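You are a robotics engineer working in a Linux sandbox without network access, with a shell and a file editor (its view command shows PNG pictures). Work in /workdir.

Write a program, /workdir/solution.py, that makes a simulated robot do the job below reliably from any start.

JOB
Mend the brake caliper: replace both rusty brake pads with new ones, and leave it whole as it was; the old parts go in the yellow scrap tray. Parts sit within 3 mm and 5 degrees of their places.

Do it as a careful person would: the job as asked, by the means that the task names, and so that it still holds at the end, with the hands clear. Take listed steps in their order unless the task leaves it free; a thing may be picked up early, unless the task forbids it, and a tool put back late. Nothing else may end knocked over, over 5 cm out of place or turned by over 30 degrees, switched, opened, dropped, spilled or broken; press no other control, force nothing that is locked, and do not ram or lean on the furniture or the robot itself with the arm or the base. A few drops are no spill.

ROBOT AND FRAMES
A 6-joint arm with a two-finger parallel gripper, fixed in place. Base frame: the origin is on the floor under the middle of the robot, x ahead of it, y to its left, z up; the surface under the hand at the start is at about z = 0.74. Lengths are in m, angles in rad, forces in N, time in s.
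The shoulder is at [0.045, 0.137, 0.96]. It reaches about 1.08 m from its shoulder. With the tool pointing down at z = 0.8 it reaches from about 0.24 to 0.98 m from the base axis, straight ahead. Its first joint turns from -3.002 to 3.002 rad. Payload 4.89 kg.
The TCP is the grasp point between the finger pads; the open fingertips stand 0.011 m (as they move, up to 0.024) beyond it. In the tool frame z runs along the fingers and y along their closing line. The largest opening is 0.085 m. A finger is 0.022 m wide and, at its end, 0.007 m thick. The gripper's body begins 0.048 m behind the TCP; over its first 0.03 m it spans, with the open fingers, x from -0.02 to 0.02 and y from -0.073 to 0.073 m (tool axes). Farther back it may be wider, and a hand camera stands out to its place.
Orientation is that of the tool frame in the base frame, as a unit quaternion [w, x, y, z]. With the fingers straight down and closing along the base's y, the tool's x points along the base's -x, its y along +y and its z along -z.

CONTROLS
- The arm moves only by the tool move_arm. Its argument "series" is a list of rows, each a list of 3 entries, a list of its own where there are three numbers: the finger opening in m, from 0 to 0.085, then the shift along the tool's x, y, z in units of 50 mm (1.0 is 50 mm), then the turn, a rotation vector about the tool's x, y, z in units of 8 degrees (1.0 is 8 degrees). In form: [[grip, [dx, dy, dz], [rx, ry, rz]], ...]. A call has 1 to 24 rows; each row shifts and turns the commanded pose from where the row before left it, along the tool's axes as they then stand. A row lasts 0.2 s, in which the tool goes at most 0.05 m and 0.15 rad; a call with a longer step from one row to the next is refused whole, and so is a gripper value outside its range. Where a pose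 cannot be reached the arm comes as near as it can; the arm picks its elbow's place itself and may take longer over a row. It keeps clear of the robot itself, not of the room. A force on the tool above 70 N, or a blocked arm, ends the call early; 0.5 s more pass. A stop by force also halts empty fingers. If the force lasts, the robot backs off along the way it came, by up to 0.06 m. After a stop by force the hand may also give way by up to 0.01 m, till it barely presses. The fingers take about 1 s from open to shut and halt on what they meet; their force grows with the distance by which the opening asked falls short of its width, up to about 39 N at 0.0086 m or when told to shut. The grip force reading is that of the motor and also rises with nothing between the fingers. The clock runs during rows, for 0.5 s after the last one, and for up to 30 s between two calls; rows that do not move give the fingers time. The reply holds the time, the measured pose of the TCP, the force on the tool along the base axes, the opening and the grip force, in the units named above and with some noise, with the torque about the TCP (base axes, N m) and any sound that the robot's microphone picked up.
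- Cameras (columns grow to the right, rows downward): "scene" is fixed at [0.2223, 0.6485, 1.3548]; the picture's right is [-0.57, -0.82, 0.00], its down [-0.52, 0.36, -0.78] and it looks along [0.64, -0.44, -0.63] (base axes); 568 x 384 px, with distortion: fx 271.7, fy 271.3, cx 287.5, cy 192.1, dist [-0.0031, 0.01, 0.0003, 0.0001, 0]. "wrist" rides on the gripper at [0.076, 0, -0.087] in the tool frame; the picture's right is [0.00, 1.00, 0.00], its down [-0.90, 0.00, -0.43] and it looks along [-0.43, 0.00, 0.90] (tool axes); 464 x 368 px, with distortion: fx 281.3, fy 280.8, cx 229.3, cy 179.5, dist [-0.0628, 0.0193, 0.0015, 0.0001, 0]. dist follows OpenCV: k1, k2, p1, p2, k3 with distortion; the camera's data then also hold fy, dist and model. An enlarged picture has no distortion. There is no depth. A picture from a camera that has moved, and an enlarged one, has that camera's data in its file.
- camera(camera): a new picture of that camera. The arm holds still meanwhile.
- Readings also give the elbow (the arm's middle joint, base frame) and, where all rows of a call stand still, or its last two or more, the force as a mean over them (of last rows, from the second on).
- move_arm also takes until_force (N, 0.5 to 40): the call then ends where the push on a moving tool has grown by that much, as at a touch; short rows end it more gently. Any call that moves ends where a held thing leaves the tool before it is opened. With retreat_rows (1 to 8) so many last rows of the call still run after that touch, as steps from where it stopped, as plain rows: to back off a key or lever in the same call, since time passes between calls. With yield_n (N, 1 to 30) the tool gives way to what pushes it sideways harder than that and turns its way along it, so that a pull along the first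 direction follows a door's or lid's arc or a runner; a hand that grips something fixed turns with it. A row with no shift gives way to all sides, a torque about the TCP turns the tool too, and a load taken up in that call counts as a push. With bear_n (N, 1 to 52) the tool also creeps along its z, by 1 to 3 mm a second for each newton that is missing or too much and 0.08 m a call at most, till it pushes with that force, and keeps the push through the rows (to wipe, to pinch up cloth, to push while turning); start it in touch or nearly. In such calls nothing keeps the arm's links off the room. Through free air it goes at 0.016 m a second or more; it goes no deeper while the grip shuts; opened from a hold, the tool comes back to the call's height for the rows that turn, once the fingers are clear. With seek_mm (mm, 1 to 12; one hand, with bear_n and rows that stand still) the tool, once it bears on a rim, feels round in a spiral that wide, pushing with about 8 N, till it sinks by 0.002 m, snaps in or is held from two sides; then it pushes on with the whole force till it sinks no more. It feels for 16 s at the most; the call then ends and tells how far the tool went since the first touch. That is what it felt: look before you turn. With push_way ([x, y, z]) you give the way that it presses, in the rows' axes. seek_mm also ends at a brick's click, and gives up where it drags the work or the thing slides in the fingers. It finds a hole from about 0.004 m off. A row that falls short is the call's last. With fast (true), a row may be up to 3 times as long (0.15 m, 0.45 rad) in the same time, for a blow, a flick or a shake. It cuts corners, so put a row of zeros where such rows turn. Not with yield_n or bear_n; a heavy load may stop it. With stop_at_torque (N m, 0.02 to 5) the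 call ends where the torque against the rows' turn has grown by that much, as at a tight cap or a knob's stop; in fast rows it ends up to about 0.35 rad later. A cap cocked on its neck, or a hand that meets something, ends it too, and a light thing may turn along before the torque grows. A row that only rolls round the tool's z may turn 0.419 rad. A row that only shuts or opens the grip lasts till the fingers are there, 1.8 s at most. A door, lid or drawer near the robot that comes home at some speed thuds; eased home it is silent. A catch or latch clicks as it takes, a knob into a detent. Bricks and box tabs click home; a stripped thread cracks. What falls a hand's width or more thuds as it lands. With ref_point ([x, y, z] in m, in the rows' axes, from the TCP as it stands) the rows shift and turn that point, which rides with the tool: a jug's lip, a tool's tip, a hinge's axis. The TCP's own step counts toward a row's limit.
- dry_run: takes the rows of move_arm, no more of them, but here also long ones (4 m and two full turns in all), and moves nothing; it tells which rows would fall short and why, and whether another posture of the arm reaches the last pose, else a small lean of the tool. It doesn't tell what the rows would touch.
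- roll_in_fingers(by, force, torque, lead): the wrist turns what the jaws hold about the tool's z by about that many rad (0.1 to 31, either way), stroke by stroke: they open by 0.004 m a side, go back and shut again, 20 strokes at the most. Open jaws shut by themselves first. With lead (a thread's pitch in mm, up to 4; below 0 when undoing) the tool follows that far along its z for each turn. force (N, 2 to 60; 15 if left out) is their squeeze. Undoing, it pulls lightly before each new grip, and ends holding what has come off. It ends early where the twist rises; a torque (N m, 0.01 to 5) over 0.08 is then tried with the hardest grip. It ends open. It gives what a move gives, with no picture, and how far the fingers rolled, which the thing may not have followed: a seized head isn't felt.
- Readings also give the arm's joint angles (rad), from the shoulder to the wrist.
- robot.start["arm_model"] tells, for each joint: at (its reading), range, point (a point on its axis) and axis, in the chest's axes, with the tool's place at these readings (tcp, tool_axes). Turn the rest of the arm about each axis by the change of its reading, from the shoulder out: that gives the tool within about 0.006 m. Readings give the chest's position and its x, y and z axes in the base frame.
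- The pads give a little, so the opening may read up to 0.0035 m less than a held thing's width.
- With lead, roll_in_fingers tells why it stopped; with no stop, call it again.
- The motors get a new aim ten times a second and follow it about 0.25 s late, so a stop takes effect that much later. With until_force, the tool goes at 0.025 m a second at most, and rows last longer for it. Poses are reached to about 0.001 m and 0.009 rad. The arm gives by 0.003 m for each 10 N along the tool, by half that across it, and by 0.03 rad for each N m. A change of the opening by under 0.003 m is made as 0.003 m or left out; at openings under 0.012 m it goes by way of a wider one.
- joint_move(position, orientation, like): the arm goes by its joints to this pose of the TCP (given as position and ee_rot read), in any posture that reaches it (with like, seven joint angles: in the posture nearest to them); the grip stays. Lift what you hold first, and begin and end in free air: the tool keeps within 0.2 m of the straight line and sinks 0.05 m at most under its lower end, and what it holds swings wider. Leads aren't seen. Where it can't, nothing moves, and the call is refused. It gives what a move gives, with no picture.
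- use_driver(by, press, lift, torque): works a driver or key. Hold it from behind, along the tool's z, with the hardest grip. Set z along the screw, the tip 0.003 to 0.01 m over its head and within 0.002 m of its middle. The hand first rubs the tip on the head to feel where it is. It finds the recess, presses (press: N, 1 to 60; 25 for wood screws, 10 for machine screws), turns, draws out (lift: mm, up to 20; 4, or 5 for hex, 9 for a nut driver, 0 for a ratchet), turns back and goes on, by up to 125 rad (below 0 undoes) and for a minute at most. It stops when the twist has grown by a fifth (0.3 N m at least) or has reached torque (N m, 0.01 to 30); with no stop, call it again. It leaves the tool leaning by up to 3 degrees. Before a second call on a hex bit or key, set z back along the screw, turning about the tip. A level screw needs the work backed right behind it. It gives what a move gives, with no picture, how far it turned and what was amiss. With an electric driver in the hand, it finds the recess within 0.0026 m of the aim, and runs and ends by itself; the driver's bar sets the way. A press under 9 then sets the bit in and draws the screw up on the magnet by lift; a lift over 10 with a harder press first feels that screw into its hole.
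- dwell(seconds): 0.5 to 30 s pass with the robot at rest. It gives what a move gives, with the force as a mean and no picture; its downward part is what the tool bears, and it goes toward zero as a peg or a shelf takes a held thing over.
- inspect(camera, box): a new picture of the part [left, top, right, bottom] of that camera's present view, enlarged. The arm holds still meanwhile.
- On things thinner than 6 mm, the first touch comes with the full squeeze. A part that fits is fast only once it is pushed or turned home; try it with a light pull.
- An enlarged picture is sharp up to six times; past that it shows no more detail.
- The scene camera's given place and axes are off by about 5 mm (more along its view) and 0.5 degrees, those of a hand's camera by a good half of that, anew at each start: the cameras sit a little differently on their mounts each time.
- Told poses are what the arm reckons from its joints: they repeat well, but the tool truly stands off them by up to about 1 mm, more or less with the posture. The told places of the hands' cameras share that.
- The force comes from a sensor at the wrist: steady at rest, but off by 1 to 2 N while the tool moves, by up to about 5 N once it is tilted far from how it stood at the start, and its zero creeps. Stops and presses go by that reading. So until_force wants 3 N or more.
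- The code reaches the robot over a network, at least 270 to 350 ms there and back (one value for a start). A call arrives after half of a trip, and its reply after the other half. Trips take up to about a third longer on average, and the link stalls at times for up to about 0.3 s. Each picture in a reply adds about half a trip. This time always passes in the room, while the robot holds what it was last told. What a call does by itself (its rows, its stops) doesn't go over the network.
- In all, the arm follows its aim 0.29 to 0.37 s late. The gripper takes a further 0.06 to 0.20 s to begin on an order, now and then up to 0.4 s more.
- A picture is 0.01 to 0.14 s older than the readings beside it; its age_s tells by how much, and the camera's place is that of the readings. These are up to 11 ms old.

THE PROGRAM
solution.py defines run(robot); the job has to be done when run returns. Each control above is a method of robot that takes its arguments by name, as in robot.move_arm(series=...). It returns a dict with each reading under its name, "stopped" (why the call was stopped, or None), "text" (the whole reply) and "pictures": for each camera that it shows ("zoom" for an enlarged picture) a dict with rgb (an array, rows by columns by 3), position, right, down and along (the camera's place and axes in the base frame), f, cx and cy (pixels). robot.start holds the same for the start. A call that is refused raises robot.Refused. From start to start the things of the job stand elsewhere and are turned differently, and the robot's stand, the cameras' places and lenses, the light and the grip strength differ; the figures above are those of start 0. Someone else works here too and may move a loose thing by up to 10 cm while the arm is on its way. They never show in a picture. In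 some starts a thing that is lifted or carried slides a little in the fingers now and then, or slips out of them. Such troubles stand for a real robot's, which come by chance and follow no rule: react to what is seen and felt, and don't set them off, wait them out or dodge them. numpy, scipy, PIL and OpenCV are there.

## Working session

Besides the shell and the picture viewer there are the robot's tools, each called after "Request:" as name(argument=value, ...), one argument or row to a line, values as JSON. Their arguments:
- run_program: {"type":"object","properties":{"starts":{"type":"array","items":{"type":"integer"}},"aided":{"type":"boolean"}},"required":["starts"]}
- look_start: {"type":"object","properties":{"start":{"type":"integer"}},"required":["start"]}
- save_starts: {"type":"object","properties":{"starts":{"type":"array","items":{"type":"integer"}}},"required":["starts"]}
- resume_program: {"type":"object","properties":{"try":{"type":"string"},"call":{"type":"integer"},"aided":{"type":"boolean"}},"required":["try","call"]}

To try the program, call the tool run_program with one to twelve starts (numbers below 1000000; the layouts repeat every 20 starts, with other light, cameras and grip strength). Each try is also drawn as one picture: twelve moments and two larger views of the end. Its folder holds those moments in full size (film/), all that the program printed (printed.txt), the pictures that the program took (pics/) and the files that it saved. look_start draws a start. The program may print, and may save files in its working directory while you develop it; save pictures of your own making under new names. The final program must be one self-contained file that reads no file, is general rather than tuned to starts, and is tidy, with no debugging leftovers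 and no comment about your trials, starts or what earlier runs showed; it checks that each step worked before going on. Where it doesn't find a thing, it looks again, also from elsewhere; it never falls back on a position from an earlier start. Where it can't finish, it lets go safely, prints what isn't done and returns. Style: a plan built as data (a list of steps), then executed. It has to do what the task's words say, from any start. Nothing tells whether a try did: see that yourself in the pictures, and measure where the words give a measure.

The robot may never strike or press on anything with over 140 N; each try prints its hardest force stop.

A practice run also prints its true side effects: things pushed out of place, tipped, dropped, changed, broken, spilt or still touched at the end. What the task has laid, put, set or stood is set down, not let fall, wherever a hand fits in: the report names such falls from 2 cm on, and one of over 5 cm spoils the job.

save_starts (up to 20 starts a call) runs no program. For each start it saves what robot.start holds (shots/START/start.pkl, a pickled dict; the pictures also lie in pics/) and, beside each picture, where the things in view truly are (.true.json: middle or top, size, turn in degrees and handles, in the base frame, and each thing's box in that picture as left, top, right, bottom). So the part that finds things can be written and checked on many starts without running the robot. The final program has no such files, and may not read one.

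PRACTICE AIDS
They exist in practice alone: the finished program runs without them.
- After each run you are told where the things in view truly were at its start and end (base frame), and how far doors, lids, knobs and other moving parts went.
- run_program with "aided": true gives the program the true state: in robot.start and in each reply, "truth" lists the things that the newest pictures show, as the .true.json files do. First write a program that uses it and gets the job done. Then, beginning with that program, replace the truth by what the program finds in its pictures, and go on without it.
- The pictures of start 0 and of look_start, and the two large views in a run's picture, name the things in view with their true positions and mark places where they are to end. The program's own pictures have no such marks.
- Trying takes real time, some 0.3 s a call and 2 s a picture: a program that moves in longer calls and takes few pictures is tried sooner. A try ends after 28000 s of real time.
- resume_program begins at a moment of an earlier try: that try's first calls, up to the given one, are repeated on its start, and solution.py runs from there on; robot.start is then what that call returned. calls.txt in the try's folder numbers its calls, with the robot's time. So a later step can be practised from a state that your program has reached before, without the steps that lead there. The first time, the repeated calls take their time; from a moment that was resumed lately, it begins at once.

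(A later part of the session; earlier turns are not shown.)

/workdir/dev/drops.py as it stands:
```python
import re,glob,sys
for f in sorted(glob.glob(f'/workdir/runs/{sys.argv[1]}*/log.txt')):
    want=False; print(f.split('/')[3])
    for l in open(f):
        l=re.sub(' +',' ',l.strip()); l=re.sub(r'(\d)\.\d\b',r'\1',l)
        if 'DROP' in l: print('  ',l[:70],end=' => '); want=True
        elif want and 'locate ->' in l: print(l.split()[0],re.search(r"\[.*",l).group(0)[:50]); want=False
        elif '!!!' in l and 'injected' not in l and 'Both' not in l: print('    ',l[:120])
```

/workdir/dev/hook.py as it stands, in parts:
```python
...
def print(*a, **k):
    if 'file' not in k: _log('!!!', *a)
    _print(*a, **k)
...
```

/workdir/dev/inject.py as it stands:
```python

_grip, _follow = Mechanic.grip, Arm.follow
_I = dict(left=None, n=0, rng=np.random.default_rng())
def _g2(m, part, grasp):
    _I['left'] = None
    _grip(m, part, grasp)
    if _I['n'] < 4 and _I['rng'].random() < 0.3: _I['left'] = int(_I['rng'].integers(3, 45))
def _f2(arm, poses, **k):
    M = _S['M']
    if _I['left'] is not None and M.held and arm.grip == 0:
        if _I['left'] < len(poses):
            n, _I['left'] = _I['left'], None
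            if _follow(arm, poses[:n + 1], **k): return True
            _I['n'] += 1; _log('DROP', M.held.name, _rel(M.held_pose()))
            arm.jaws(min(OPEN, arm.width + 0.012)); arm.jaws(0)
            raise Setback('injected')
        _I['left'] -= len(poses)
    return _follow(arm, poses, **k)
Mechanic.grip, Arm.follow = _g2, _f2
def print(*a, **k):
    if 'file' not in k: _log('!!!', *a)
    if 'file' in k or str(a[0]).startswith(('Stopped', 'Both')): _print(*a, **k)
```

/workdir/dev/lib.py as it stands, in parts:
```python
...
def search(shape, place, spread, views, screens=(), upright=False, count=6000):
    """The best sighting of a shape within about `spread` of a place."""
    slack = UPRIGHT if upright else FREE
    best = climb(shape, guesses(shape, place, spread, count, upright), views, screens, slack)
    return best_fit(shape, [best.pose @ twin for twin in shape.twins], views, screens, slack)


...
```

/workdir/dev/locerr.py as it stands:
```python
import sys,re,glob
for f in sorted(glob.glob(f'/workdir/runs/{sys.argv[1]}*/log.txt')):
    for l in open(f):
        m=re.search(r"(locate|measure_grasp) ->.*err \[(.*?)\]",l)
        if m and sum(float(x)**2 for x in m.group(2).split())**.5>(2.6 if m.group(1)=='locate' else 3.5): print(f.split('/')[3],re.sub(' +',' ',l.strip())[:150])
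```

Request:
run_program(
  starts=[62,49,50,53,54,55,57,58],
  aided=true,
)

```text
start 62: the program ran to its end; ended at 1157 s after 534 calls; force stops 0; side effects: none; picture: runs/017_start62/film.png
truly, at the start (base frame, m): new brake pad middle [0.755, -0.426, 0.769], turned -102.0 degrees; new brake pad middle [0.694, -0.264, 0.769], turned -167.0 degrees; anti-rattle plate middle [0.63, -0.07, 0.837], turned -90.0 degrees; retaining pin middle [0.626, -0.046, 0.827], turned -90.0 degrees; retaining pin middle [0.626, -0.094, 0.827], turned -90.0 degrees; rusty brake pad middle [0.607, -0.07, 0.806], turned -90.0 degrees; rusty brake pad middle [0.653, -0.07, 0.806], turned 90.0 degrees; yellow scrap tray top [0.635, 0.18, 0.744], turned -90.0 degrees; pad stand middle [0.6, -0.31, 0.752], turned -90.0 degrees
truly, at the end (base frame, m): new brake pad middle [0.649, -0.07, 0.806], turned 90.0 degrees; new brake pad middle [0.611, -0.07, 0.806], turned -90.0 degrees; anti-rattle plate middle [0.63, -0.07, 0.837], turned -91.0 degrees; retaining pin middle [0.626, -0.046, 0.827], turned -89.0 degrees; retaining pin middle [0.626, -0.094, 0.827], turned -90.0 degrees; rusty brake pad middle [0.657, 0.22, 0.748], turned 1.0 degrees; rusty brake pad middle [0.654, 0.13, 0.748], turned 179.0 degrees; yellow scrap tray top [0.635, 0.18, 0.744], turned -90.0 degrees; yellow scrap tray middle [0.635, 0.18, 0.755], turned -90.0 degrees; brake pad leaflet middle [0.916, -0.108, 0.873], turned -70.0 degrees; pad stand middle [0.6, -0.31, 0.752], turned -90.0 degrees
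Both pads are replaced, and the caliper is whole again.

start 49: the program ran to its end; ended at 1299 s after 612 calls; force stops 0; side effects: none; picture: runs/017_start49/film.png
truly, at the start (base frame, m): new brake pad middle [0.499, 0.28, 0.769], turned -179.0 degrees; new brake pad middle [0.554, 0.159, 0.769], turned -109.0 degrees; anti-rattle plate middle [0.495, 0.467, 0.837], turned -45.0 degrees; retaining pin middle [0.475, 0.481, 0.827], turned -45.0 degrees; retaining pin middle [0.509, 0.447, 0.827], turned -45.0 degrees; rusty brake pad middle [0.479, 0.45, 0.806], turned -45.0 degrees; rusty brake pad middle [0.512, 0.483, 0.806], turned 135.0 degrees; yellow scrap tray top [0.322, 0.647, 0.744], turned -45.0 degrees; yellow scrap tray middle [0.322, 0.647, 0.755], turned -45.0 degrees
truly, at the end (base frame, m): new brake pad middle [0.509, 0.48, 0.806], turned 135.0 degrees; new brake pad middle [0.482, 0.453, 0.806], turned -45.0 degrees; anti-rattle plate middle [0.495, 0.467, 0.837], turned -45.0 degrees; retaining pin middle [0.475, 0.481, 0.827], turned -45.0 degrees; retaining pin middle [0.509, 0.447, 0.827], turned -44.0 degrees; rusty brake pad middle [0.338, 0.585, 0.748], turned 33.0 degrees; rusty brake pad middle [0.305, 0.689, 0.748], turned -138.0 degrees; yellow scrap tray top [0.322, 0.647, 0.744], turned -45.0 degrees; brake pad leaflet middle [0.623, 0.715, 0.873], turned -35.0 degrees; pad stand middle [0.644, 0.276, 0.752], turned -45.0 degrees; yellow scrap tray middle [0.322, 0.647, 0.755], turned -45.0 degrees
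Both pads are replaced, and the caliper is whole again.

start 50: the program ran to its end; ended at 1230 s after 561 calls; force stops 0; side effects: none; picture: runs/017_start50/film.png
truly, at the start (base frame, m): new brake pad middle [0.777, 0.179, 0.769], turned -24.0 degrees; new brake pad middle [0.449, 0.205, 0.769], turned 107.0 degrees; anti-rattle plate middle [0.46, 0.431, 0.837], turned -45.0 degrees; retaining pin middle [0.44, 0.445, 0.827], turned -45.0 degrees; retaining pin middle [0.474, 0.411, 0.827], turned -45.0 degrees; rusty brake pad middle [0.443, 0.415, 0.806], turned -45.0 degrees; rusty brake pad middle [0.476, 0.448, 0.806], turned 135.0 degrees; yellow scrap tray top [0.287, 0.612, 0.744], turned -45.0 degrees; pad stand middle [0.608, 0.24, 0.752], turned -45.0 degrees; brake pad leaflet middle [0.67, 0.496, 0.873], turned -40.0 degrees
truly, at the end (base frame, m): new brake pad middle [0.473, 0.445, 0.806], turned 135.0 degrees; new brake pad middle [0.447, 0.418, 0.806], turned -45.0 degrees; anti-rattle plate middle [0.459, 0.431, 0.837], turned -45.0 degrees; retaining pin middle [0.44, 0.445, 0.827], turned -46.0 degrees; retaining pin middle [0.474, 0.411, 0.827], turned 134.0 degrees; rusty brake pad middle [0.271, 0.66, 0.748], turned 50.0 degrees; rusty brake pad middle [0.331, 0.597, 0.748], turned -135.0 degrees; yellow scrap tray top [0.287, 0.612, 0.744], turned -45.0 degrees; brake pad leaflet middle [0.67, 0.496, 0.873], turned -40.0 degrees; pad stand middle [0.608, 0.24, 0.752], turned -45.0 degrees; yellow scrap tray middle [0.287, 0.612, 0.755], turned -45.0 degrees
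Both pads are replaced, and the caliper is whole again.

start 53: the program ran to its end; ended at 1203 s after 558 calls; force stops 0; side effects: none; picture: runs/017_start53/film.png
truly, at the start (base frame, m): new brake pad middle [0.718, 0.468, 0.769], turned 143.0 degrees; new brake pad middle [0.347, 0.522, 0.748], turned 99.0 degrees; anti-rattle plate middle [0.46, 0.573, 0.837], turned -45.0 degrees; retaining pin middle [0.44, 0.587, 0.827], turned -45.0 degrees; retaining pin middle [0.474, 0.553, 0.827], turned -45.0 degrees; rusty brake pad middle [0.443, 0.556, 0.806], turned -45.0 degrees; rusty brake pad middle [0.476, 0.589, 0.806], turned 135.0 degrees; yellow scrap tray top [0.287, 0.753, 0.744], turned -45.0 degrees; yellow scrap tray middle [0.287, 0.753, 0.755], turned -45.0 degrees
truly, at the end (base frame, m): new brake pad middle [0.473, 0.586, 0.806], turned 135.0 degrees; new brake pad middle [0.446, 0.56, 0.806], turned -45.0 degrees; anti-rattle plate middle [0.46, 0.573, 0.837], turned -45.0 degrees; retaining pin middle [0.44, 0.587, 0.827], turned -46.0 degrees; retaining pin middle [0.474, 0.553, 0.827], turned -44.0 degrees; rusty brake pad middle [0.269, 0.8, 0.748], turned 48.0 degrees; rusty brake pad middle [0.316, 0.723, 0.748], turned 45.0 degrees; yellow scrap tray top [0.287, 0.753, 0.744], turned -45.0 degrees; brake pad leaflet middle [0.628, 0.789, 0.873], turned -58.0 degrees; yellow scrap tray middle [0.287, 0.753, 0.755], turned -45.0 degrees; pad stand middle [0.608, 0.382, 0.752], turned -45.0 degrees
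Both pads are replaced, and the caliper is whole again.

start 54: the program ran to its end; ended at 1182 s after 557 calls; force stops 0; side effects: none; picture: runs/017_start54/film.png
truly, at the start (base frame, m): new brake pad middle [0.33, 0.291, 0.769], turned -43.0 degrees; new brake pad middle [0.815, 0.385, 0.769], turned -68.0 degrees; anti-rattle plate middle [0.53, 0.431, 0.837], turned -45.0 degrees; retaining pin middle [0.51, 0.445, 0.827], turned -45.0 degrees; retaining pin middle [0.544, 0.411, 0.827], turned -45.0 degrees; rusty brake pad middle [0.514, 0.415, 0.806], turned -45.0 degrees; rusty brake pad middle [0.547, 0.448, 0.806], turned 135.0 degrees; yellow scrap tray top [0.357, 0.612, 0.744], turned -45.0 degrees; pad stand middle [0.679, 0.24, 0.752], turned -45.0 degrees; brake pad leaflet middle [0.678, 0.667, 0.873], turned -46.0 degrees; yellow scrap tray middle [0.357, 0.612, 0.755], turned -45.0 degrees
truly, at the end (base frame, m): new brake pad middle [0.517, 0.418, 0.806], turned -45.0 degrees; new brake pad middle [0.544, 0.444, 0.806], turned 135.0 degrees; anti-rattle plate middle [0.53, 0.431, 0.837], turned -45.0 degrees; retaining pin middle [0.51, 0.445, 0.827], turned -46.0 degrees; retaining pin middle [0.544, 0.411, 0.827], turned -44.0 degrees; rusty brake pad middle [0.341, 0.655, 0.748], turned 46.0 degrees; rusty brake pad middle [0.389, 0.578, 0.748], turned -135.0 degrees; yellow scrap tray top [0.357, 0.612, 0.744], turned -45.0 degrees; yellow scrap tray middle [0.357, 0.612, 0.755], turned -45.0 degrees; brake pad leaflet middle [0.678, 0.667, 0.873], turned -46.0 degrees; pad stand middle [0.679, 0.24, 0.752], turned -45.0 degrees
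Both pads are replaced, and the caliper is whole again.

start 55: the program ran to its end; ended at 1247 s after 601 calls; force stops 0; side effects: none; picture: runs/017_start55/film.png
truly, at the start (base frame, m): new brake pad middle [0.759, 0.159, 0.769], turned -97.0 degrees; new brake pad middle [0.595, 0.266, 0.769], turned 126.0 degrees; anti-rattle plate middle [0.53, 0.431, 0.837], turned -45.0 degrees; retaining pin middle [0.51, 0.445, 0.827], turned -45.0 degrees; retaining pin middle [0.544, 0.411, 0.827], turned -45.0 degrees; rusty brake pad middle [0.514, 0.415, 0.806], turned -45.0 degrees; rusty brake pad middle [0.547, 0.448, 0.806], turned 135.0 degrees; yellow scrap tray top [0.357, 0.612, 0.744], turned -45.0 degrees; yellow scrap tray middle [0.357, 0.612, 0.755], turned -45.0 degrees
truly, at the end (base frame, m): new brake pad middle [0.517, 0.418, 0.806], turned -45.0 degrees; new brake pad middle [0.544, 0.445, 0.806], turned 135.0 degrees; anti-rattle plate middle [0.53, 0.431, 0.837], turned -45.0 degrees; retaining pin middle [0.511, 0.445, 0.827], turned 135.0 degrees; retaining pin middle [0.544, 0.411, 0.827], turned 134.0 degrees; rusty brake pad middle [0.343, 0.654, 0.748], turned 45.0 degrees; rusty brake pad middle [0.384, 0.566, 0.748], turned -147.0 degrees; yellow scrap tray top [0.358, 0.613, 0.744], turned -44.0 degrees; yellow scrap tray middle [0.358, 0.613, 0.755], turned -44.0 degrees; brake pad leaflet middle [0.652, 0.695, 0.873], turned -62.0 degrees; pad stand middle [0.785, 0.258, 0.752], turned -77.0 degrees
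Both pads are replaced, and the caliper is whole again.

start 57: the program ran to its end; ended at 1263 s after 583 calls; force stops 0; side effects: none; picture: runs/017_start57/film.png
truly, at the start (base frame, m): new brake pad middle [0.514, 0.182, 0.769], turned -46.0 degrees; new brake pad middle [0.774, 0.245, 0.769], turned 91.0 degrees; anti-rattle plate middle [0.495, 0.396, 0.837], turned -45.0 degrees; retaining pin middle [0.475, 0.41, 0.827], turned -45.0 degrees; retaining pin middle [0.509, 0.376, 0.827], turned -45.0 degrees; rusty brake pad middle [0.479, 0.379, 0.806], turned -45.0 degrees; rusty brake pad middle [0.512, 0.412, 0.806], turned 135.0 degrees; yellow scrap tray top [0.322, 0.576, 0.744], turned -45.0 degrees; yellow scrap tray middle [0.322, 0.576, 0.755], turned -45.0 degrees
truly, at the end (base frame, m): new brake pad middle [0.481, 0.383, 0.806], turned -45.0 degrees; new brake pad middle [0.508, 0.409, 0.806], turned 135.0 degrees; anti-rattle plate middle [0.495, 0.396, 0.837], turned -45.0 degrees; retaining pin middle [0.475, 0.41, 0.827], turned 136.0 degrees; retaining pin middle [0.509, 0.376, 0.827], turned -44.0 degrees; rusty brake pad middle [0.306, 0.618, 0.748], turned 45.0 degrees; rusty brake pad middle [0.341, 0.528, 0.748], turned -135.0 degrees; yellow scrap tray top [0.322, 0.576, 0.744], turned -45.0 degrees; yellow scrap tray middle [0.322, 0.576, 0.755], turned -45.0 degrees; brake pad leaflet middle [0.716, 0.556, 0.873], turned -45.0 degrees; pad stand middle [0.675, 0.252, 0.752], turned -39.0 degrees
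Both pads are replaced, and the caliper is whole again.

start 58: the program ran to its end; ended at 1032 s after 498 calls; force stops 0; side effects: none; picture: runs/017_start58/film.png
truly, at the start (base frame, m): new brake pad middle [0.582, -0.135, 0.769], turned 79.0 degrees; new brake pad middle [0.832, -0.218, 0.769], turned -172.0 degrees; anti-rattle plate middle [0.78, -0.07, 0.837], turned -90.0 degrees; retaining pin middle [0.776, -0.046, 0.827], turned -90.0 degrees; retaining pin middle [0.776, -0.094, 0.827], turned -90.0 degrees; rusty brake pad middle [0.757, -0.07, 0.806], turned -90.0 degrees; rusty brake pad middle [0.803, -0.07, 0.806], turned 90.0 degrees; yellow scrap tray top [0.785, 0.18, 0.744], turned -90.0 degrees; pad stand middle [0.75, -0.31, 0.752], turned -90.0 degrees; yellow scrap tray middle [0.785, 0.18, 0.755], turned -90.0 degrees
truly, at the end (base frame, m): new brake pad middle [0.799, -0.07, 0.806], turned 90.0 degrees; new brake pad middle [0.761, -0.07, 0.806], turned -90.0 degrees; anti-rattle plate middle [0.78, -0.069, 0.837], turned -90.0 degrees; retaining pin middle [0.776, -0.046, 0.827], turned -91.0 degrees; retaining pin middle [0.775, -0.094, 0.827], turned -91.0 degrees; rusty brake pad middle [0.786, 0.175, 0.748], turned -28.0 degrees; rusty brake pad middle [0.809, 0.244, 0.751], turned 177.0 degrees; yellow scrap tray top [0.785, 0.18, 0.744], turned -90.0 degrees; yellow scrap tray middle [0.785, 0.18, 0.755], turned -90.0 degrees; pad stand middle [0.75, -0.31, 0.752], turned -90.0 degrees; brake pad leaflet middle [1.106, -0.095, 0.873], turned -98.0 degrees
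Both pads are replaced, and the caliper is whole again.
```

```bash
cd /workdir/dev && python drops.py 017 | sed "s/'//g" | cut -c1-130; python locerr.py 016 | grep -v start42; python locerr.py 017; grep -h "press\|mv 38" ../runs/01[567]*/log.txt | grep -v "^ *[0-9]* *[0-9]* *perform" | paste - - | python3 -c "
import sys,re
for l in sys.stdin:
    m=re.search(r'press (\S+).*mv 38 \[(\S+)',l); print(round(float(m.group(1))),m.group(2),'S' if 'snap' in l else '-',end='; ')"
```

```text
017_start49
     161 339 !!! scrap near rusty pad: stopped in row 10: the held thing left the tool
   185 393 DROP near rusty pad [10 203 82 30 6 -27] => 194 [-27 194 6 88 -8 -10], err [-0 -0 -0] y33 t90)
   328 688 DROP plate [-169 279 38 -0 0 -0] => 338 [-171 278 14 -0 0 -1], err [0 -0 0] y-46 t0)
   392 819 DROP right pin [-113 -23 86 30 0 0] =>      396 826 !!! drive_home right pin: stopped in row 4: the held thing left the
403 [-113 -24 78 23 -5 1], err [0 -0 -0] y-42 t96)
   414 865 DROP right pin [-143 -24 76 23 -5 1] => 424 [-139 7 8 27 -25 1], err [0 -0 -1] y-36 t116)
017_start50
   94 210 DROP right pin [-158 -23 98 0 2 -0] => 103 [-153 -29 7 28 -2 3], err [0 -0 0] y-41 t93)
   119 264 DROP right pin [-219 -240 70 29 0 0] => 128 [-145 -303 86 50 59 -22], err [9 30 41] y2 t88)
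   151 327 DROP plate [-210 -280 50 -0 -0 -0] => 160 [-238 -285 14 -0 0 -2], err [0 -0 0] y-47 t0)
     325 700 !!! fit plate: the plate is no longer where it was seen
   378 811 DROP right pin [-163 -336 76 86 37 32] => 387 [-59 -371 8 63 76 71], err [0 -0 0] y-129 t88)
017_start53
   136 296 DROP plate [-210 119 18 0 0 -0] => 154 [-210 119 14 0 0 -0], err [0 -0 0] y-45 t0)
   354 758 DROP plate [-0 -0 132 0 9 -0] => 363 [0 0 96 0 0 0], err [0 0 0] y-45 t0)
   385 819 DROP right pin [-147 -23 87 30 0 -0] => 395 [-203 8 6 29 -3 -20], err [0 0 -0] y-64 t88)
017_start54
   95 209 DROP right pin [-158 -23 122 1 0 0] => 104 [-234 -6 6 -22 2 -4], err [0 -0 1] y40 t88)
   125 269 DROP plate [-170 179 58 0 -0 0] => 134 [-169 169 14 0 0 0], err [-0 -0 0] y-45 t0)
   158 334 DROP near rusty pad [-24 0 94 0 0 -90] => 168 [-24 -0 65 0 -1 -90], err [0 -0 -0] y-45 t0)
   230 488 DROP far rusty pad [23 20 148 0 6 98] => 239 [-3 -30 80 -71 -68 72], err [-0 -0 -0] y136 t90
017_start55
   63 140 DROP left pin [-236 -79 51 7 -0 0] => 72 [-230 -97 6 31 3 5], err [0 -0 0] y142 t88)
   209 449 DROP far rusty pad [26 205 66 0 68 -166] => 218 [23 178 17 1 -102 147], err [0 -1 -3] y-135 t65
   251 531 DROP far rusty pad [5 199 24 0 -127 126] =>      255 539 !!! scrap far rusty pad: stopped in row 3: the held thing left
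262 [-8 199 8 -12 -120 121], err [-0 0 -0] y-147 t90
   402 827 DROP right pin [-147 -24 87 30 -0 -0] => 412 [-201 -32 6 27 0 -6], err [0 -0 0] y-141 t88)
017_start57
   243 529 DROP far new pad [104 -318 79 -7 -2 45] => 252 [109 -278 12 -75 -57 57], err [0 -0 -0] y119 t90
   462 994 DROP left pin [-147 24 86 30 0 -0] => 472 [-202 12 6 29 1 -1], err [0 -0 0] y-136 t88)
017_start58
   92 189 DROP right pin [-71 -24 86 -0 -0 0] => 111 [-215 -224 6 29 2 1], err [-1 0 0] y-90 t88)
   166 346 DROP near rusty pad [10 204 82 30 7 -27] => 175 [5 245 7 -88 22 -22], err [-1 -0 -1] y-29 t90)
017_start62
   59 132 DROP left pin [-109 24 85 0 -0 -0] =>      63 139 !!! lay_aside left pin: stopped in row 3: the held thing left the tool
70 [-103 22 75 -25 -6 0], err [2 0 -3] y-91 t96)
   82 182 DROP left pin [-158 20 105 -25 -7 0] => 91 [-184 24 6 -29 -1 13], err [-1 0 0] y14 t88)
   353 769 DROP plate [4 0 110 -0 9 -0] => 363 [0 -0 95 0 0 -0], err [-0 0 -0] y-91 t0)
016_start44 472 986 locate -> ('right pin', '[-49.7 -23.8 84.0 23.4 -0.7 -0.4]', 'err [-0.9 -1.1 -2.4] y-135.0 t91')
016_start47 212 444 measure_grasp -> slid [-1.7 -0.3 0.4 0.1 4.9 -0.0] err [3.3 1.7 -2.1] y-180.0 t45
016_start48 256 544 measure_grasp -> slid [0.2 0.1 0.2 -0.1 6.9 0.0] err [-1.8 4.6 13.9] y136.0 t12
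016_start48 283 596 measure_grasp -> slid [2.4 0.2 2.1 -0.1 -0.4 -0.2] err [0.7 2.4 6.4] y135.0 t0
016_start48 581 1234 measure_grasp -> slid [2.2 -0.3 -3.4 0.1 -0.1 0.0] err [-3.4 -2.6 -0.0] y-105.0 t21
016_start56 481 969 locate -> ('right pin', '[-83.4 -23.4 85.8 27.1 1.6 -0.5]', 'err [0.8 -1.0 -2.4] y53.0 t91')
016_start56 580 1200 locate -> ('right pin', '[-49.8 -23.9 86.3 -1.8 1.6 -0.3]', 'err [0.4 -1.9 -1.8] y46.0 t90')
017_start50 128 280 locate -> ('right pin', '[-145.8 -303.6 86.2 50.8 59.0 -22.3]', 'err [9.8 30.0 41.2] y2.0 t88')
017_start55 218 465 locate -> ('far rusty pad', '[23.5 178.5 17.5 1.6 -102.2 147.9]', 'err [0.5 -1.2 -3.5] y-135.0 t65')
017_start55 249 526 measure_grasp -> slid [-3.4 0.1 -0.9 0.3 4.1 -0.2] err [-0.6 3.0 -2.0] y-136.0 t86
017_start55 540 1132 locate -> ('right pin', '[-50.2 -24.3 86.5 58.2 2.7 -1.1]', 'err [0.3 -0.3 -2.6] y137.0 t89')
017_start62 70 151 locate -> ('left pin', '[-103.1 22.0 75.8 -25.0 -6.7 0.4]', 'err [2.1 0.2 -3.0] y-91.0 t96')
44 -67.5 S; 38 -67.3 S; 44 -67.4 S; 33 -67.4 S; 44 -67.5 S; 34 -67.4 S; 32 -67.2 S; 44 -67.2 S; 45 -67.7 S; 44 -67.4 S; 45 -67.5 S; 44 -67.4 S; 34 -67.8 S; 44 -67.7 S; 45 -67.5 S; 44 -67.6 S; 33 -67.4 S; 33 -67.7 S; 44 -67.5 S; 33 -66.9 S; 33 -67.3 S; 44 -67.6 S; 33 -67.8 S; 45 -67.3 S; 45 -67.8 S; 44 -67.3 S; 34 -67.2 S; 44 -67.9 S; 34 -67.2 S; 32 -67.6 S; 33 -67.7 S; 44 -67.4 S; 33 -67.5 S; 44 -67.6 S; 45 -67.9 S; 45 -67.2 S; 33 -67.6 S; 39 -67.3 S; 45 -67.1 S; 44 -67.1 S; 31 -67.3 S; 44 -67.6 S; 33 -67.5 S; 32 -66.8 S; 44 -67.1 S; 33 -67.3 S; 45 -67.6 S; 
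```

```bash
cd /workdir; cat dev/build.sh; wc src/*.py 2>/dev/null || wc dev/src/*.py; ls; ls dev
```

```text
cd /workdir; cat src/*.py > dev/lib.py
[ "$1" = dev ] && cat dev/lib.py dev/hook.py > solution.py
[ "$1" = final ] && cp dev/lib.py solution.py
true
[ "$1" = inject ] && cat dev/lib.py dev/hook.py dev/inject.py > solution.py
true
  284  1345 11583 src/10_geometry.py
  108   886  5898 src/20_shapes.py
  102   964  5700 src/25_parts.py
  386  2458 20712 src/30_vision.py
  177   937  7980 src/40_arm.py
  268  1757 15689 src/50_bench.py
  463  2452 22478 src/60_job.py
 1788 10799 90040 total
a.png
b.png
c.png
dev
m0.png
m1.png
pics
runs
shots
solution.py
src
src_v1
src_v2
start0
base.py
build.sh
cal.pkl
drops.py
e1.py
e10.py
e11.py
e12.py
e13.py
e2.py
e3.py
e4.py
e5.py
e6.py
e7.py
e8.py
e9.py
hook.py
inject.py
lg.sh
lib.py
locerr.py
mont.py
p1.txt
p2.txt
replay.py
resume.py
stats.py
sub.py
t1.py
t10.py
t11.py
t2.py
t3.py
t4.py
t5.py
t6.py
t7.py
t8.py
t9.py
t_edge.py
t_inh.py
t_plan.py
t_plan2.py
tri.py
util.py
x1.py
```

```bash
cd /workdir; sh dev/build.sh final; python -m pyflakes solution.py 2>&1 | head; awk 'length>120 {print FILENAME": "FNR": "length}' src/*.py; cat src/10_geometry.py src/20_shapes.py src/25_parts.py
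```

```text
python3.13: No module named pyflakes
src/30_vision.py: 330: 126
src/50_bench.py: 121: 122
src/50_bench.py: 142: 121
src/50_bench.py: 177: 124
src/50_bench.py: 187: 125
src/60_job.py: 334: 122
src/60_job.py: 344: 124
"""Replace both brake pads of the caliper.

Things are found by fitting edge models of them to the pictures, and are taken and set down
with grasps that are checked against everything that was found. The job itself is the list PLAN
at the end of the file. Shapes are given in mm; all else is in m, rad and N.
"""
import copy
import itertools
from collections import namedtuple
from contextlib import suppress
from functools import cached_property, lru_cache

import cv2
import numpy as np
from scipy.spatial import ConvexHull
from scipy.spatial.transform import Rotation

MM = 0.001
DEG = np.pi / 180
BENCH_Z = 0.74
X, Y, Z = np.eye(3)


class Setback(Exception):
    """A step did not work out, and may be tried again."""


class Impasse(Exception):
    """The job cannot be finished."""


# ---------------------------------------------------------------- poses (4 x 4 matrices)

def pose(position=(0, 0, 0), rotation=np.eye(3)):
    result = np.eye(4)
    result[:3, :3], result[:3, 3] = rotation, position
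    return result


def shift(x=0.0, y=0.0, z=0.0):
    return pose((x, y, z))


def turn(axis, angle):
    return pose(rotation=Rotation.from_rotvec(np.multiply(axis, angle)).as_matrix())


def swing(start, end):
    """The shortest turn that takes one direction into another."""
    axis = np.cross(start, end)
    return turn(unit(axis) if np.linalg.norm(axis) > 1e-9 else X, angle_between(start, end))


def inverse(frame):
    return pose(-frame[:3, :3].T @ frame[:3, 3], frame[:3, :3].T)


def apply(frame, points):
    return np.asarray(points) @ frame[:3, :3].T + frame[:3, 3]


def nudged(frame, change):
    """The pose shifted by change[:3] and turned about its own origin by change[3:]."""
    return pose(frame[:3, 3] + change[:3], Rotation.from_rotvec(change[3:]).as_matrix() @ frame[:3, :3])


def difference(frame, reference):
    """The change that nudges the reference onto the pose."""
    spin = Rotation.from_matrix(frame[:3, :3] @ reference[:3, :3].T).as_rotvec()
    return np.r_[frame[:3, 3] - reference[:3, 3], spin]


def apart(frame, reference):
    """Distance and angle between two poses."""
    change = difference(frame, reference)
    return np.linalg.norm(change[:3]), np.linalg.norm(change[3:])


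def near(frame, reference, distance, angle):
    gap, twist = apart(frame, reference)
    return gap <= distance and twist <= angle


def unit(vectors):
    return vectors / np.maximum(np.linalg.norm(vectors, axis=-1, keepdims=True), 1e-12)


def heading(vector):
    return np.arctan2(vector[1], vector[0])


def wrapped(angle):
    return (angle + np.pi) % (2 * np.pi) - np.pi


def angle_between(a, b):
    return np.arccos(np.clip(a @ b, -1, 1))


def sphere_directions(count):
    index = np.arange(count) + 0.5
    height, around = 1 - 2 * index / count, np.pi * (1 + 5 ** 0.5) * index
    radius = np.sqrt(1 - height ** 2)
    return np.c_[radius * np.cos(around), radius * np.sin(around), height]


# ---------------------------------------------------------------- models

ANY, RED, RUST, YELLOW, BLUE, GREY, DARK, STEEL = range(8)
DIRECTIONS = sphere_directions(240)


class Solid:
    """A convex piece of a shape, spanned by corners in mm; `drawn` if its edges show in pictures."""

    def __init__(self, corners, colour=ANY, drawn=True):
        self.hull = ConvexHull(np.asarray(corners, float) * MM)
        self.corners = self.hull.points[self.hull.vertices]
        self.planes = np.unique(self.hull.equations.round(7) + 0.0, axis=0)
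        self.middle = (self.corners.min(0) + self.corners.max(0)) / 2
        self.radius = np.linalg.norm(self.corners - self.middle, axis=1).max()
        self.colour, self.drawn = colour, drawn

    def edges(self):
        """Each edge as its two ends and the normals of its two faces."""
        hull = self.hull
        for face, neighbours in enumerate(hull.neighbors):
            for opposite, other in enumerate(neighbours):
                first, second = hull.equations[face, :3], hull.equations[other, :3]
                if face < other and first @ second < 0.99999:
                    yield (*hull.points[np.delete(hull.simplices[face], opposite)], first, second)

    def distance(self, points):
        """A lower bound of the distance to each point; negative inside."""
        return (points @ self.planes[:, :3].T + self.planes[:, 3]).max(-1)

    def hides(self, eye, points, swell):
        """Which points are hidden from the eye by the solid, grown by `swell`."""
        outside = self.planes[:, :3] @ eye + self.planes[:, 3] - swell
        slope = (points - eye) @ self.planes[:, :3].T
        slope[np.abs(slope) < 1e-12] = 1e-12
        crossing = -outside / slope
        enter = np.where(slope < 0, crossing, 0).max(1)
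        leave = np.where(slope > 0, crossing, 1).min(1)
        return np.maximum(enter, 0) < np.minimum(leave, 1)


class Shape:
    """Convex solids, and lines on their faces, sampled along the edges every `spacing` mm.

    `twins` are moves of the shape that leave it looking much the same. It may seem to lie
    up to `sinks` mm deep in other shapes, since those are modelled without their holes.
    """

    def __init__(self, solids, spacing, lines=(), twins=(), sinks=2):
        self.solids, self.twins, self.sinks = solids, [np.eye(4), *twins], sinks * MM
        self.corners = np.vstack([solid.corners for solid in solids])
        self.middle = (self.corners.min(0) + self.corners.max(0)) / 2
        self.radius = np.linalg.norm(self.corners - self.middle, axis=1).max()
        edges = [(*edge, solid.drawn) for solid in solids for edge in solid.edges()]
        for path, normal in lines:
            path = np.asarray(path, float) * MM
            edges += [(a, b, normal, normal, True) for a, b in zip(path, path[1:])]
        start, end, first, second, drawn = (np.array(column) for column in zip(*edges))
        counts = np.maximum(1, np.linalg.norm(end - start, axis=1) / (spacing * MM) + 0.5).astype(int)
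        owner = np.repeat(np.arange(len(counts)), counts)
        share = np.concatenate([(np.arange(count) + 0.5) / count for count in counts])
        points = start[owner] + (end - start)[owner] * share[:, None]
        depth = self.distance(points)
        self.skin = np.vstack([self.corners, points[depth > -MM]])
        keep = drawn[owner] & (depth > -0.05 * MM)
        owner = owner[keep]
        self.points, self.tangents = points[keep], unit(end - start)[owner]
        self.lengths = (np.linalg.norm(end - start, axis=1) / counts)[owner] / (spacing * MM)
        self.normals = np.stack([first[owner], second[owner]])
        bend = (self.normals[0] * self.normals[1]).sum(1)
        self.rounded = (bend > np.cos(25 * DEG)) & (bend < 0.999999)

    def distance(self, points):
        return np.min([solid.distance(points) for solid in self.solids], axis=0)

    def hides(self, eye, points, swell):
        return np.any([solid.hides(eye, points, swell) for solid in self.solids], axis=0)

    def edges_seen(self, eye):
        """Indices of the edge samples that show from the eye."""
        facing = ((eye - self.points) * self.normals).sum(-1) > 0
        index = np.flatnonzero(np.where(self.rounded, facing[0] != facing[1], facing.any(0)))
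        return index[~self.hides(eye, self.points[index], -0.05 * MM)]

    @cached_property
    def rests(self):
        """The poses in which it can rest on level ground through the origin."""
        volumes = [solid.hull.volume for solid in self.solids]
        weight = np.average([solid.middle for solid in self.solids], axis=0, weights=volumes)
        hull, result = ConvexHull(self.corners), []
        for *normal, level in np.unique(hull.equations.round(7) + 0.0, axis=0):
            foot = weight - (weight @ normal + level) * np.array(normal)
            if (hull.equations @ np.r_[foot, 1]).max() < 1e-6:
                result.append(shift(z=-level) @ swing(np.array(normal), -Z))
        return np.array(result)

    @cached_property
    def surface(self):
        """Points spread evenly over the faces of known colour, with their normals and colours."""
        rng = np.random.default_rng(0)
        triangles = np.vstack([solid.hull.points[solid.hull.simplices] for solid in self.solids])
        normals = np.vstack([solid.hull.equations[:, :3] for solid in self.solids])
        colours = np.concatenate([[solid.colour] * len(solid.hull.simplices) for solid in self.solids])
        area = np.linalg.norm(np.cross(*(triangles[:, 1:] - triangles[:, :1]).swapaxes(0, 1)), axis=1)
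        area *= colours != ANY
        face = rng.choice(len(area), 1500, p=area / area.sum())
        points = (triangles[face] * rng.dirichlet([1, 1, 1], len(face))[:, :, None]).sum(1)
        keep = self.distance(points + 0.1 * MM * normals[face]) > 0
        return points[keep], normals[face][keep], colours[face][keep]

    def surface_seen(self, eye):
        """Indices of the surface points that show from the eye, and how squarely each does."""
        points, normals, _ = self.surface
        facing = (unit(eye - points) * normals).sum(1)
        index = np.flatnonzero(facing > 0)
        index = index[~self.hides(eye, points[index], -0.05 * MM)]
        return index, facing[index]

    @cached_property
    def aspects(self):
        """For each of DIRECTIONS, some edge samples and surface points that show from there."""
        def spread(index, weights, count):
            shares = (np.arange(count) + 0.5) / count * weights.sum()
            return np.append(index, 0)[np.searchsorted(np.cumsum(weights), shares)]

        edges, faces = [], []
        for direction in DIRECTIONS:
            eye = self.middle + direction * 6 * self.radius
            index = self.edges_seen(eye)
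            across = np.linalg.norm(np.cross(self.tangents[index], direction), axis=1)
            edges.append(spread(index, self.lengths[index] * across, 60))
            faces.append(spread(*self.surface_seen(eye), 30))
        return np.array(edges), np.array(faces)


def gap_between(shape, frame, other, other_frame, enough=0.03):
    """The clearance between two shapes at their poses, up to `enough`."""
    relative = inverse(other_frame) @ frame
    gap = enough
    for mine, theirs, into in ((shape, other, relative), (other, shape, inverse(relative))):
        middle = apply(into, mine.middle)
        close = [solid for solid in theirs.solids if solid.distance(middle) < mine.radius + enough]
        if not close:
            return gap
        points = apply(into, mine.skin)
        low, high = theirs.corners.min(0) - enough, theirs.corners.max(0) + enough
        points = points[((points > low) & (points < high)).all(1)]
        if len(points):
            gap = min(gap, *(solid.distance(points).min() for solid in close))
    return gap


def box(xs, ys, zs, colour=ANY, drawn=True):
    return Solid(list(itertools.product(xs, ys, zs)), colour, drawn)


def on_plane(outline, axis, level):
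    return np.insert(np.asarray(outline, float), axis, level, axis=1)


def prism(outline, axis, levels, colour=ANY, drawn=True):
    """An outline in the two other coordinates, drawn out along an axis."""
    return Solid(np.vstack([on_plane(outline, axis, level) for level in levels]), colour, drawn)


def ring(a, b, radius, count=16, phase=0.0):
    angles = phase + np.linspace(0, 2 * np.pi, count + 1)
    return np.c_[a + radius * np.cos(angles), b + radius * np.sin(angles)]


def mirrored(outline):
    return [(side * a, b) for a, b in outline for side in (-1, 1)]


def both(extent):
    return -extent, extent


def caliper_shape():
    """Origin on the bench under its middle; x runs along the pins from head to tip."""
    solids = [box(both(75), both(90), (0, 5), DARK), box(both(9.4), both(32.8), (36, 68.8), STEEL),
              box(both(28), both(39), (5, 35.8), DARK, False),
              prism(ring(38, -62, 5, 6), 2, (62, 87), STEEL, False)]
    for s in (-1, 1):
        bridge = [(s * 38.6, 75), (s * 51.8, 75), (s * 68.7, 60.2), (s * 68.7, 5), (s * 38.6, 5)]
        solids += [prism(mirrored([(52, 75.1), (70.4, 60.3), (70.4, 23), (56, 5)]), 0, (s * 27.6, s * 47), RED),
                   prism(bridge, 0, both(27.6), RED),
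                   prism(mirrored([(19.3, 75), (21.5, 70.5), (21.5, 36)]), 1, (s * 32.8, s * 38.6), STEEL)]
        for t in (-1, 1):
            solids += [box((s * 34.3, s * 42.9), (t * 15.1, t * 32.9), (70, 96), RED),
                       prism(ring(t * 24, 47.8, 21.1, 24), 0, (s * 46, s * 56.2), RED),
                       prism(ring(t * 58, 49, 5.8, 6, 30 * DEG), 0, (s * 46, s * 54), STEEL, False),
                       prism(ring(s * 63, t * 78, 5.8, 6), 2, (4, 10), STEEL, False)]
    return Shape(solids, 3)


def pad_shape(lining, colour):
    """Origin in the middle of the backing; z points to the edge with the holes, y to the lining."""
    outline = mirrored([(34.2, 30), (37.5, 26.7), (37.5, -26.7), (34.2, -30)])
    solids = [prism(outline, 1, both(2.5), colour)]
    solids += [box((s * 1.1, s * 30.4), (2.5, 2.5 + lining), (-28.5, 9.8), GREY) for s in (-1, 1)]
    lines = [(on_plane(ring(s * 24, 21, 4.3, 12), 1, t * 2.5), t * Y) for s in (-1, 1) for t in (-1, 1)]
    return Shape(solids, 2, lines, [turn(axis, np.pi) for axis in (X, Y, Z)])


def pin_shape():
    """Origin in the middle of the head; x points to the tip, and two flats face along y."""
    shank = [on_plane(ring(0, 0, radius), 0, level) for level, radius in ((6, 2.9), (92.5, 2.9), (99, 0.8))]
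    solids = [prism(ring(0, 0, 7.5, 6, 30 * DEG), 0, both(6.9), YELLOW), Solid(np.vstack(shank), YELLOW)]
    twins = [shift(x * MM) @ turn(X, roll * DEG) for x in (0, -4, 4, -8) for roll in (0, 20, -20) if x or roll]
    return Shape(solids, 2, twins=twins, sinks=5)


def plate_shape():
    """Origin under the middle of its top sheet; x runs along the knob, z points up."""
    solids = [box(both(30.9), both(13.9), (0.3, 2), STEEL), box(both(11.7), both(5.8), (1, 15.8), STEEL)]
    for s in (-1, 1):
        solids += [box(both(20.4), (s * 14.3, s * 15.7), (-14.3, 1.1), STEEL),
                   box(both(20.4), (s * 14.3, s * 30.8), (-14.3, -12.9), STEEL)]
    return Shape(solids, 2)


def tray_shape():
    """Origin on the bench under its middle; y runs along its length."""
    solids = [box(both(78), both(98), (0, 4), YELLOW, False)]
    for s in (-1, 1):
        solids += [box((s * 76, s * 80), both(100), (0, 30)), box(both(80), (s * 96, s * 100), (0, 30))]
    return Shape(solids, 6)


def stand_shape():
    """Origin on the bench under its middle; y runs along its two rails."""
    return Shape([box((-30, -3), both(105), (0, 24), GREY), box((15, 30), both(105), (0, 24), GREY),
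                  box(both(29), both(104), (0, 4), GREY, False)], 6)


def leaflet_shape():
    """Origin on the bench under the middle of its front edge; it leans back along x."""
    def on_face(corners):
        return np.array(list(corners)) @ [Y, slope, normal]

    slope, normal = unit(np.array([140.0, 0, 265])), unit(np.array([-265.0, 0, 140]))
    outlines = [[(-71, 12), (-195, 12), (-195, 116), (-71, 116), (-71, 12)]]
    patches = [((-35, 35), (170, 195)), ((-90, -105), (35, 95)), ((-162, -178), (35, 95))]
    for a, b in ((0, 0), (135, 0), (135, 135)):
        outlines.append([(a + 64, b + 60), (a - 13, b + 27), (a - 60, b + 60)])
        patches.append(((a - 30, a + 35), (b + 55, b + 85)))
    solids = [Solid(on_face(itertools.product(both(210), (0, 302), (0, -1)))),
              box((10, 193), both(205), (0, 2), ANY, False)]
    solids += [Solid(on_face(itertools.product(*patch, (0.5, -1.5))), RED, False) for patch in patches]
    return Shape(solids, 8, [(on_face(on_plane(outline, 2, 0.6)), normal) for outline in outlines])


def fingertip(opening):
    """How far the fingertips stand beyond the TCP; they swing on parallel links."""
    return np.sqrt(0.0575 ** 2 - (opening / 2 - 0.0056) ** 2) - 0.033


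@lru_cache(maxsize=None)
def hand_shape(opening, as_seen=False):
    """The gripper with its camera and the wrist in the tool frame, or what that camera sees of it."""
    face, tip = opening / 2 / MM, fingertip(opening) / MM
    bend = np.arctan2(37, 44) - np.arctan2(face - 5.6, tip + 33) - 0.12
    knuckle = (30.6 + 31.7 * np.cos(bend), -83.5 + 31.7 * np.sin(bend))
    solids = [box(both(20), both(40), (-80, -60))]
    if not as_seen:
        solids += [prism(ring(0, 0, 45, 8, 22.5 * DEG), 2, (-190, -78)), prism(ring(0, 0, 60, 8), 2, (-305, -190)),
                   prism([(40, -140), (40, -118), (62, -92), (92, -76), (108, -108)], 1, both(20)),
                   box((-62, -40), both(22), (-140, -85))]
    for side in (-1, 1):
        def link(width, *joints):
            return prism(np.vstack([ring(y, z, 6.5, 6) for y, z in joints]) * (side, 1), 0, both(width))

        solids += [box(both(11), (side * face, side * (face + 7)), (tip - 37.5, tip + 2.5 * as_seen)),
                   box(both(7.5), (side * (face + 6), side * (face + 14)), (tip - 45, tip - 11)),
                   link(13.5, (face + 9, tip - 42), (face + 25.6, tip - 51)),
                   link(19.5, (face + 7.6, tip - 44.5), (13.2, -77.5)),
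                   link(13.5, (face + 25.6, tip - 51), knuckle, (30.6, -83.5))]
    return Shape(solids, 4)


CALIPER, PIN, PLATE = caliper_shape(), pin_shape(), plate_shape()
NEW_PAD, OLD_PAD = pad_shape(10, BLUE), pad_shape(2.5, RUST)
TRAY, STAND, LEAFLET = tray_shape(), stand_shape(), leaflet_shape()


# ---------------------------------------------------------------- the parts, and how they are handled

OPEN = 0.085
PIN_TIP = 0.099 * X
PIN_STARTED = 0.037  # how far a pin still stands out when the fingers let go of it, to press it home
ROLLS = [turn(X, roll * DEG) for roll in range(0, 360, 10)]

Grasp = namedtuple('Grasp', 'pose width opening cost seats')

# ready: turns, each with a cost, in which the part is laid on the bench so that it can be taken for fitting
# alike: turns that leave it looking the same
# way_in: its poses on the way into its seat, as moves from there along the caliper's axes
# push: the force in N that tells that it is home
# engaged: how far short of its seat it may be let go
# feelers: shifts of the way in, in mm, that are tried in turn
Kind = namedtuple('Kind', 'shape colour grasps ready alike way_in push engaged feelers')


def pinches(middle, size, axis, way, offsets, depths, pitches, cost=0.0, seats=False, frame=np.eye(4)):
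    """Grasps across one axis of a block in mm; `seats` if they hold the part well enough to fit it."""
    width, span = np.dot(size, axis), np.multiply(size, 1 - axis)
    first, second = np.diag(span)[span > 0]
    steps = (np.arange(24) + 0.5) / 24 - 0.5
    face = (steps[:, None, None] * first + steps[:, None] * second).reshape(-1, 3)
    whole = span[span > 0].prod()
    grasps = []
    for pitch in pitches:
        along = apply(turn(axis, pitch * DEG), way)
        across = np.cross(axis, along)
        for offset, depth in itertools.product(offsets, depths):
            behind = depth - (face - offset) @ along
            area = whole * np.mean((np.abs((face - offset) @ across) < 11) & (behind > 0) & (behind < 37))
            if area < 10:
                continue
            origin = (middle + offset + along * depth) * MM - along * fingertip(width * MM)
            total = cost + 0.5 * min(whole, 100) / area + 0.02 * np.linalg.norm(offset)
            for side, opening in itertools.product((1, -1), sorted({min(width + spare, 85) for spare in (15, 9)})):
                tool = frame @ pose(origin, np.c_[side * across, side * axis, along])
                grasps.append(Grasp(tool, width * MM, opening * MM, total + 10 / (opening - width), seats))
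    return grasps


def pad_kind(shape, colour):
    around, depths = range(0, 360, 15), np.arange(-7, 10, 1.5)
    grasps = pinches((0, 0, 20), (75, 5, 20), Y, -Z, [0 * X, 18 * X, -18 * X], (7, 3), range(-40, 41, 20), seats=True)
    grasps += pinches((0, 0, 0), (75, 5, 53), X, Y, [-3 * Z, 12 * Z, -16 * Z], depths, around)
    grasps += pinches((0, 0, 0), (68, 5, 60), Z, Y, [0 * X, 18 * X, -18 * X], depths, around, 0.5)
    if shape is NEW_PAD:
        grasps += pinches((0, 7.5, -9.3), (61, 10, 38), X, Y, [0 * Z, 9 * Z, 18 * Z], depths, around, 0.3)
    return Kind(shape, colour, grasps, [(turn(X, -7 * DEG), 0)], [np.eye(4)], [shift(z=0.045), shift(z=0.012)],
                7, 0.01, [0 * X, X, -X, 2 * Y, -2 * Y, 2 * X, -2 * X])


def pin_kind():
    sixths, pitches = [turn(X, k * 60 * DEG) for k in range(6)], (0, 8, -8, 15, -15, 30, -30, 45, -45)
    grasps = []
    for flats in sixths:
        grasps += pinches((0, 0, 0), (14, 13, 7.5), Y, -Z, [-6.5 * X, -9 * X], (5, 3.5), pitches, 0, True, flats)
    for roll, depth in itertools.product(ROLLS, (4, 3, 2)):
        for offsets, extra, seats in (([0 * X], 0, True), ([-7 * X, 22 * X, 48 * X], 0.5, False)):
            grasps += pinches((28, 0, 0), (120, 6, 4), Y, -Z, offsets, [depth], (0, 20, -20),
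                              2.2 - depth / 2 + extra, seats, roll)
    # The pin is fitted only from grasps that leave its tip in sight of the hand's camera.
    tips = [apply(inverse(grasp.pose), PIN_TIP) for grasp in grasps]
    grasps = [grasp._replace(seats=grasp.seats and x < 0 and z + 0.65 * x > -0.037)
              for grasp, (x, _, z) in zip(grasps, tips)]
    ready = [(turn(X, roll * DEG) @ sixth, 0) for roll in (8, 30) for sixth in sixths]
    way_in = [shift(PIN_STARTED - 0.098), shift(PIN_STARTED - 0.052)]
    return Kind(PIN, YELLOW, grasps, ready, sixths, way_in, 20, 0.018,
                [0 * Z, 2 * Z, -2 * Z, 2 * Y, -2 * Y, 4 * Z, -4 * Z])


def plate_kind():
    around, depths = range(0, 360, 15), range(-6, 9, 2)
    grasps = pinches((0, 0, 9), (23, 12, 14), Y, -Z, [0 * X], (4, 0), range(-40, 41, 20), seats=True)
    grasps += pinches((0, 0, 1), (62, 28, 2), X, Z, [0 * Y, 8 * Y, -8 * Y], depths, around, 0.5)
    grasps += pinches((0, 0, -13.6), (41, 62, 1.5), Y, Z, [0 * X], depths, around, 1)
    ready = [(turn(axis, tilt * DEG), abs(tilt) / 8) for axis in (X, Y) for tilt in (-45, -35, -20, 20, 35, 45)]
    # The pads lean inward, so one end goes in first and pushes its pad aside.
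    way_in = [shift(x * MM, 0, z * MM) @ turn(Y, tilt * DEG) @ shift(z=14.3 * MM)
              for x, z, tilt in ((-3, 9, 10), (-3, 0, 10), (1.6, 0, 10), (1.6, -4, 0), (0, -8, 0))]
    return Kind(PLATE, STEEL, grasps, [(np.eye(4), 0), *ready], [np.eye(4), turn(Z, np.pi)], way_in, 4, 0.004,
                [0 * X, X, -X, 1.5 * Z, 2 * X, -2 * X])


PIN_KIND, PLATE_KIND = pin_kind(), plate_kind()
OLD_KIND, NEW_KIND = pad_kind(OLD_PAD, RUST), pad_kind(NEW_PAD, BLUE)
NEAR_SLOT = shift(-0.0245, 0, 0.066) @ turn(Z, -90 * DEG)
FAR_SLOT = turn(Z, np.pi) @ NEAR_SLOT

# Each part's kind, and its seat in the caliper's frame.
PARTS = {
    'left pin': (PIN_KIND, shift(-0.05, 0.024, 0.087)),
    'right pin': (PIN_KIND, shift(-0.05, -0.024, 0.087)),
    'plate': (PLATE_KIND, shift(z=0.096)),
    'near rusty pad': (OLD_KIND, NEAR_SLOT),
    'far rusty pad': (OLD_KIND, FAR_SLOT),
    'far new pad': (NEW_KIND, FAR_SLOT),
    'near new pad': (NEW_KIND, NEAR_SLOT),
}
```

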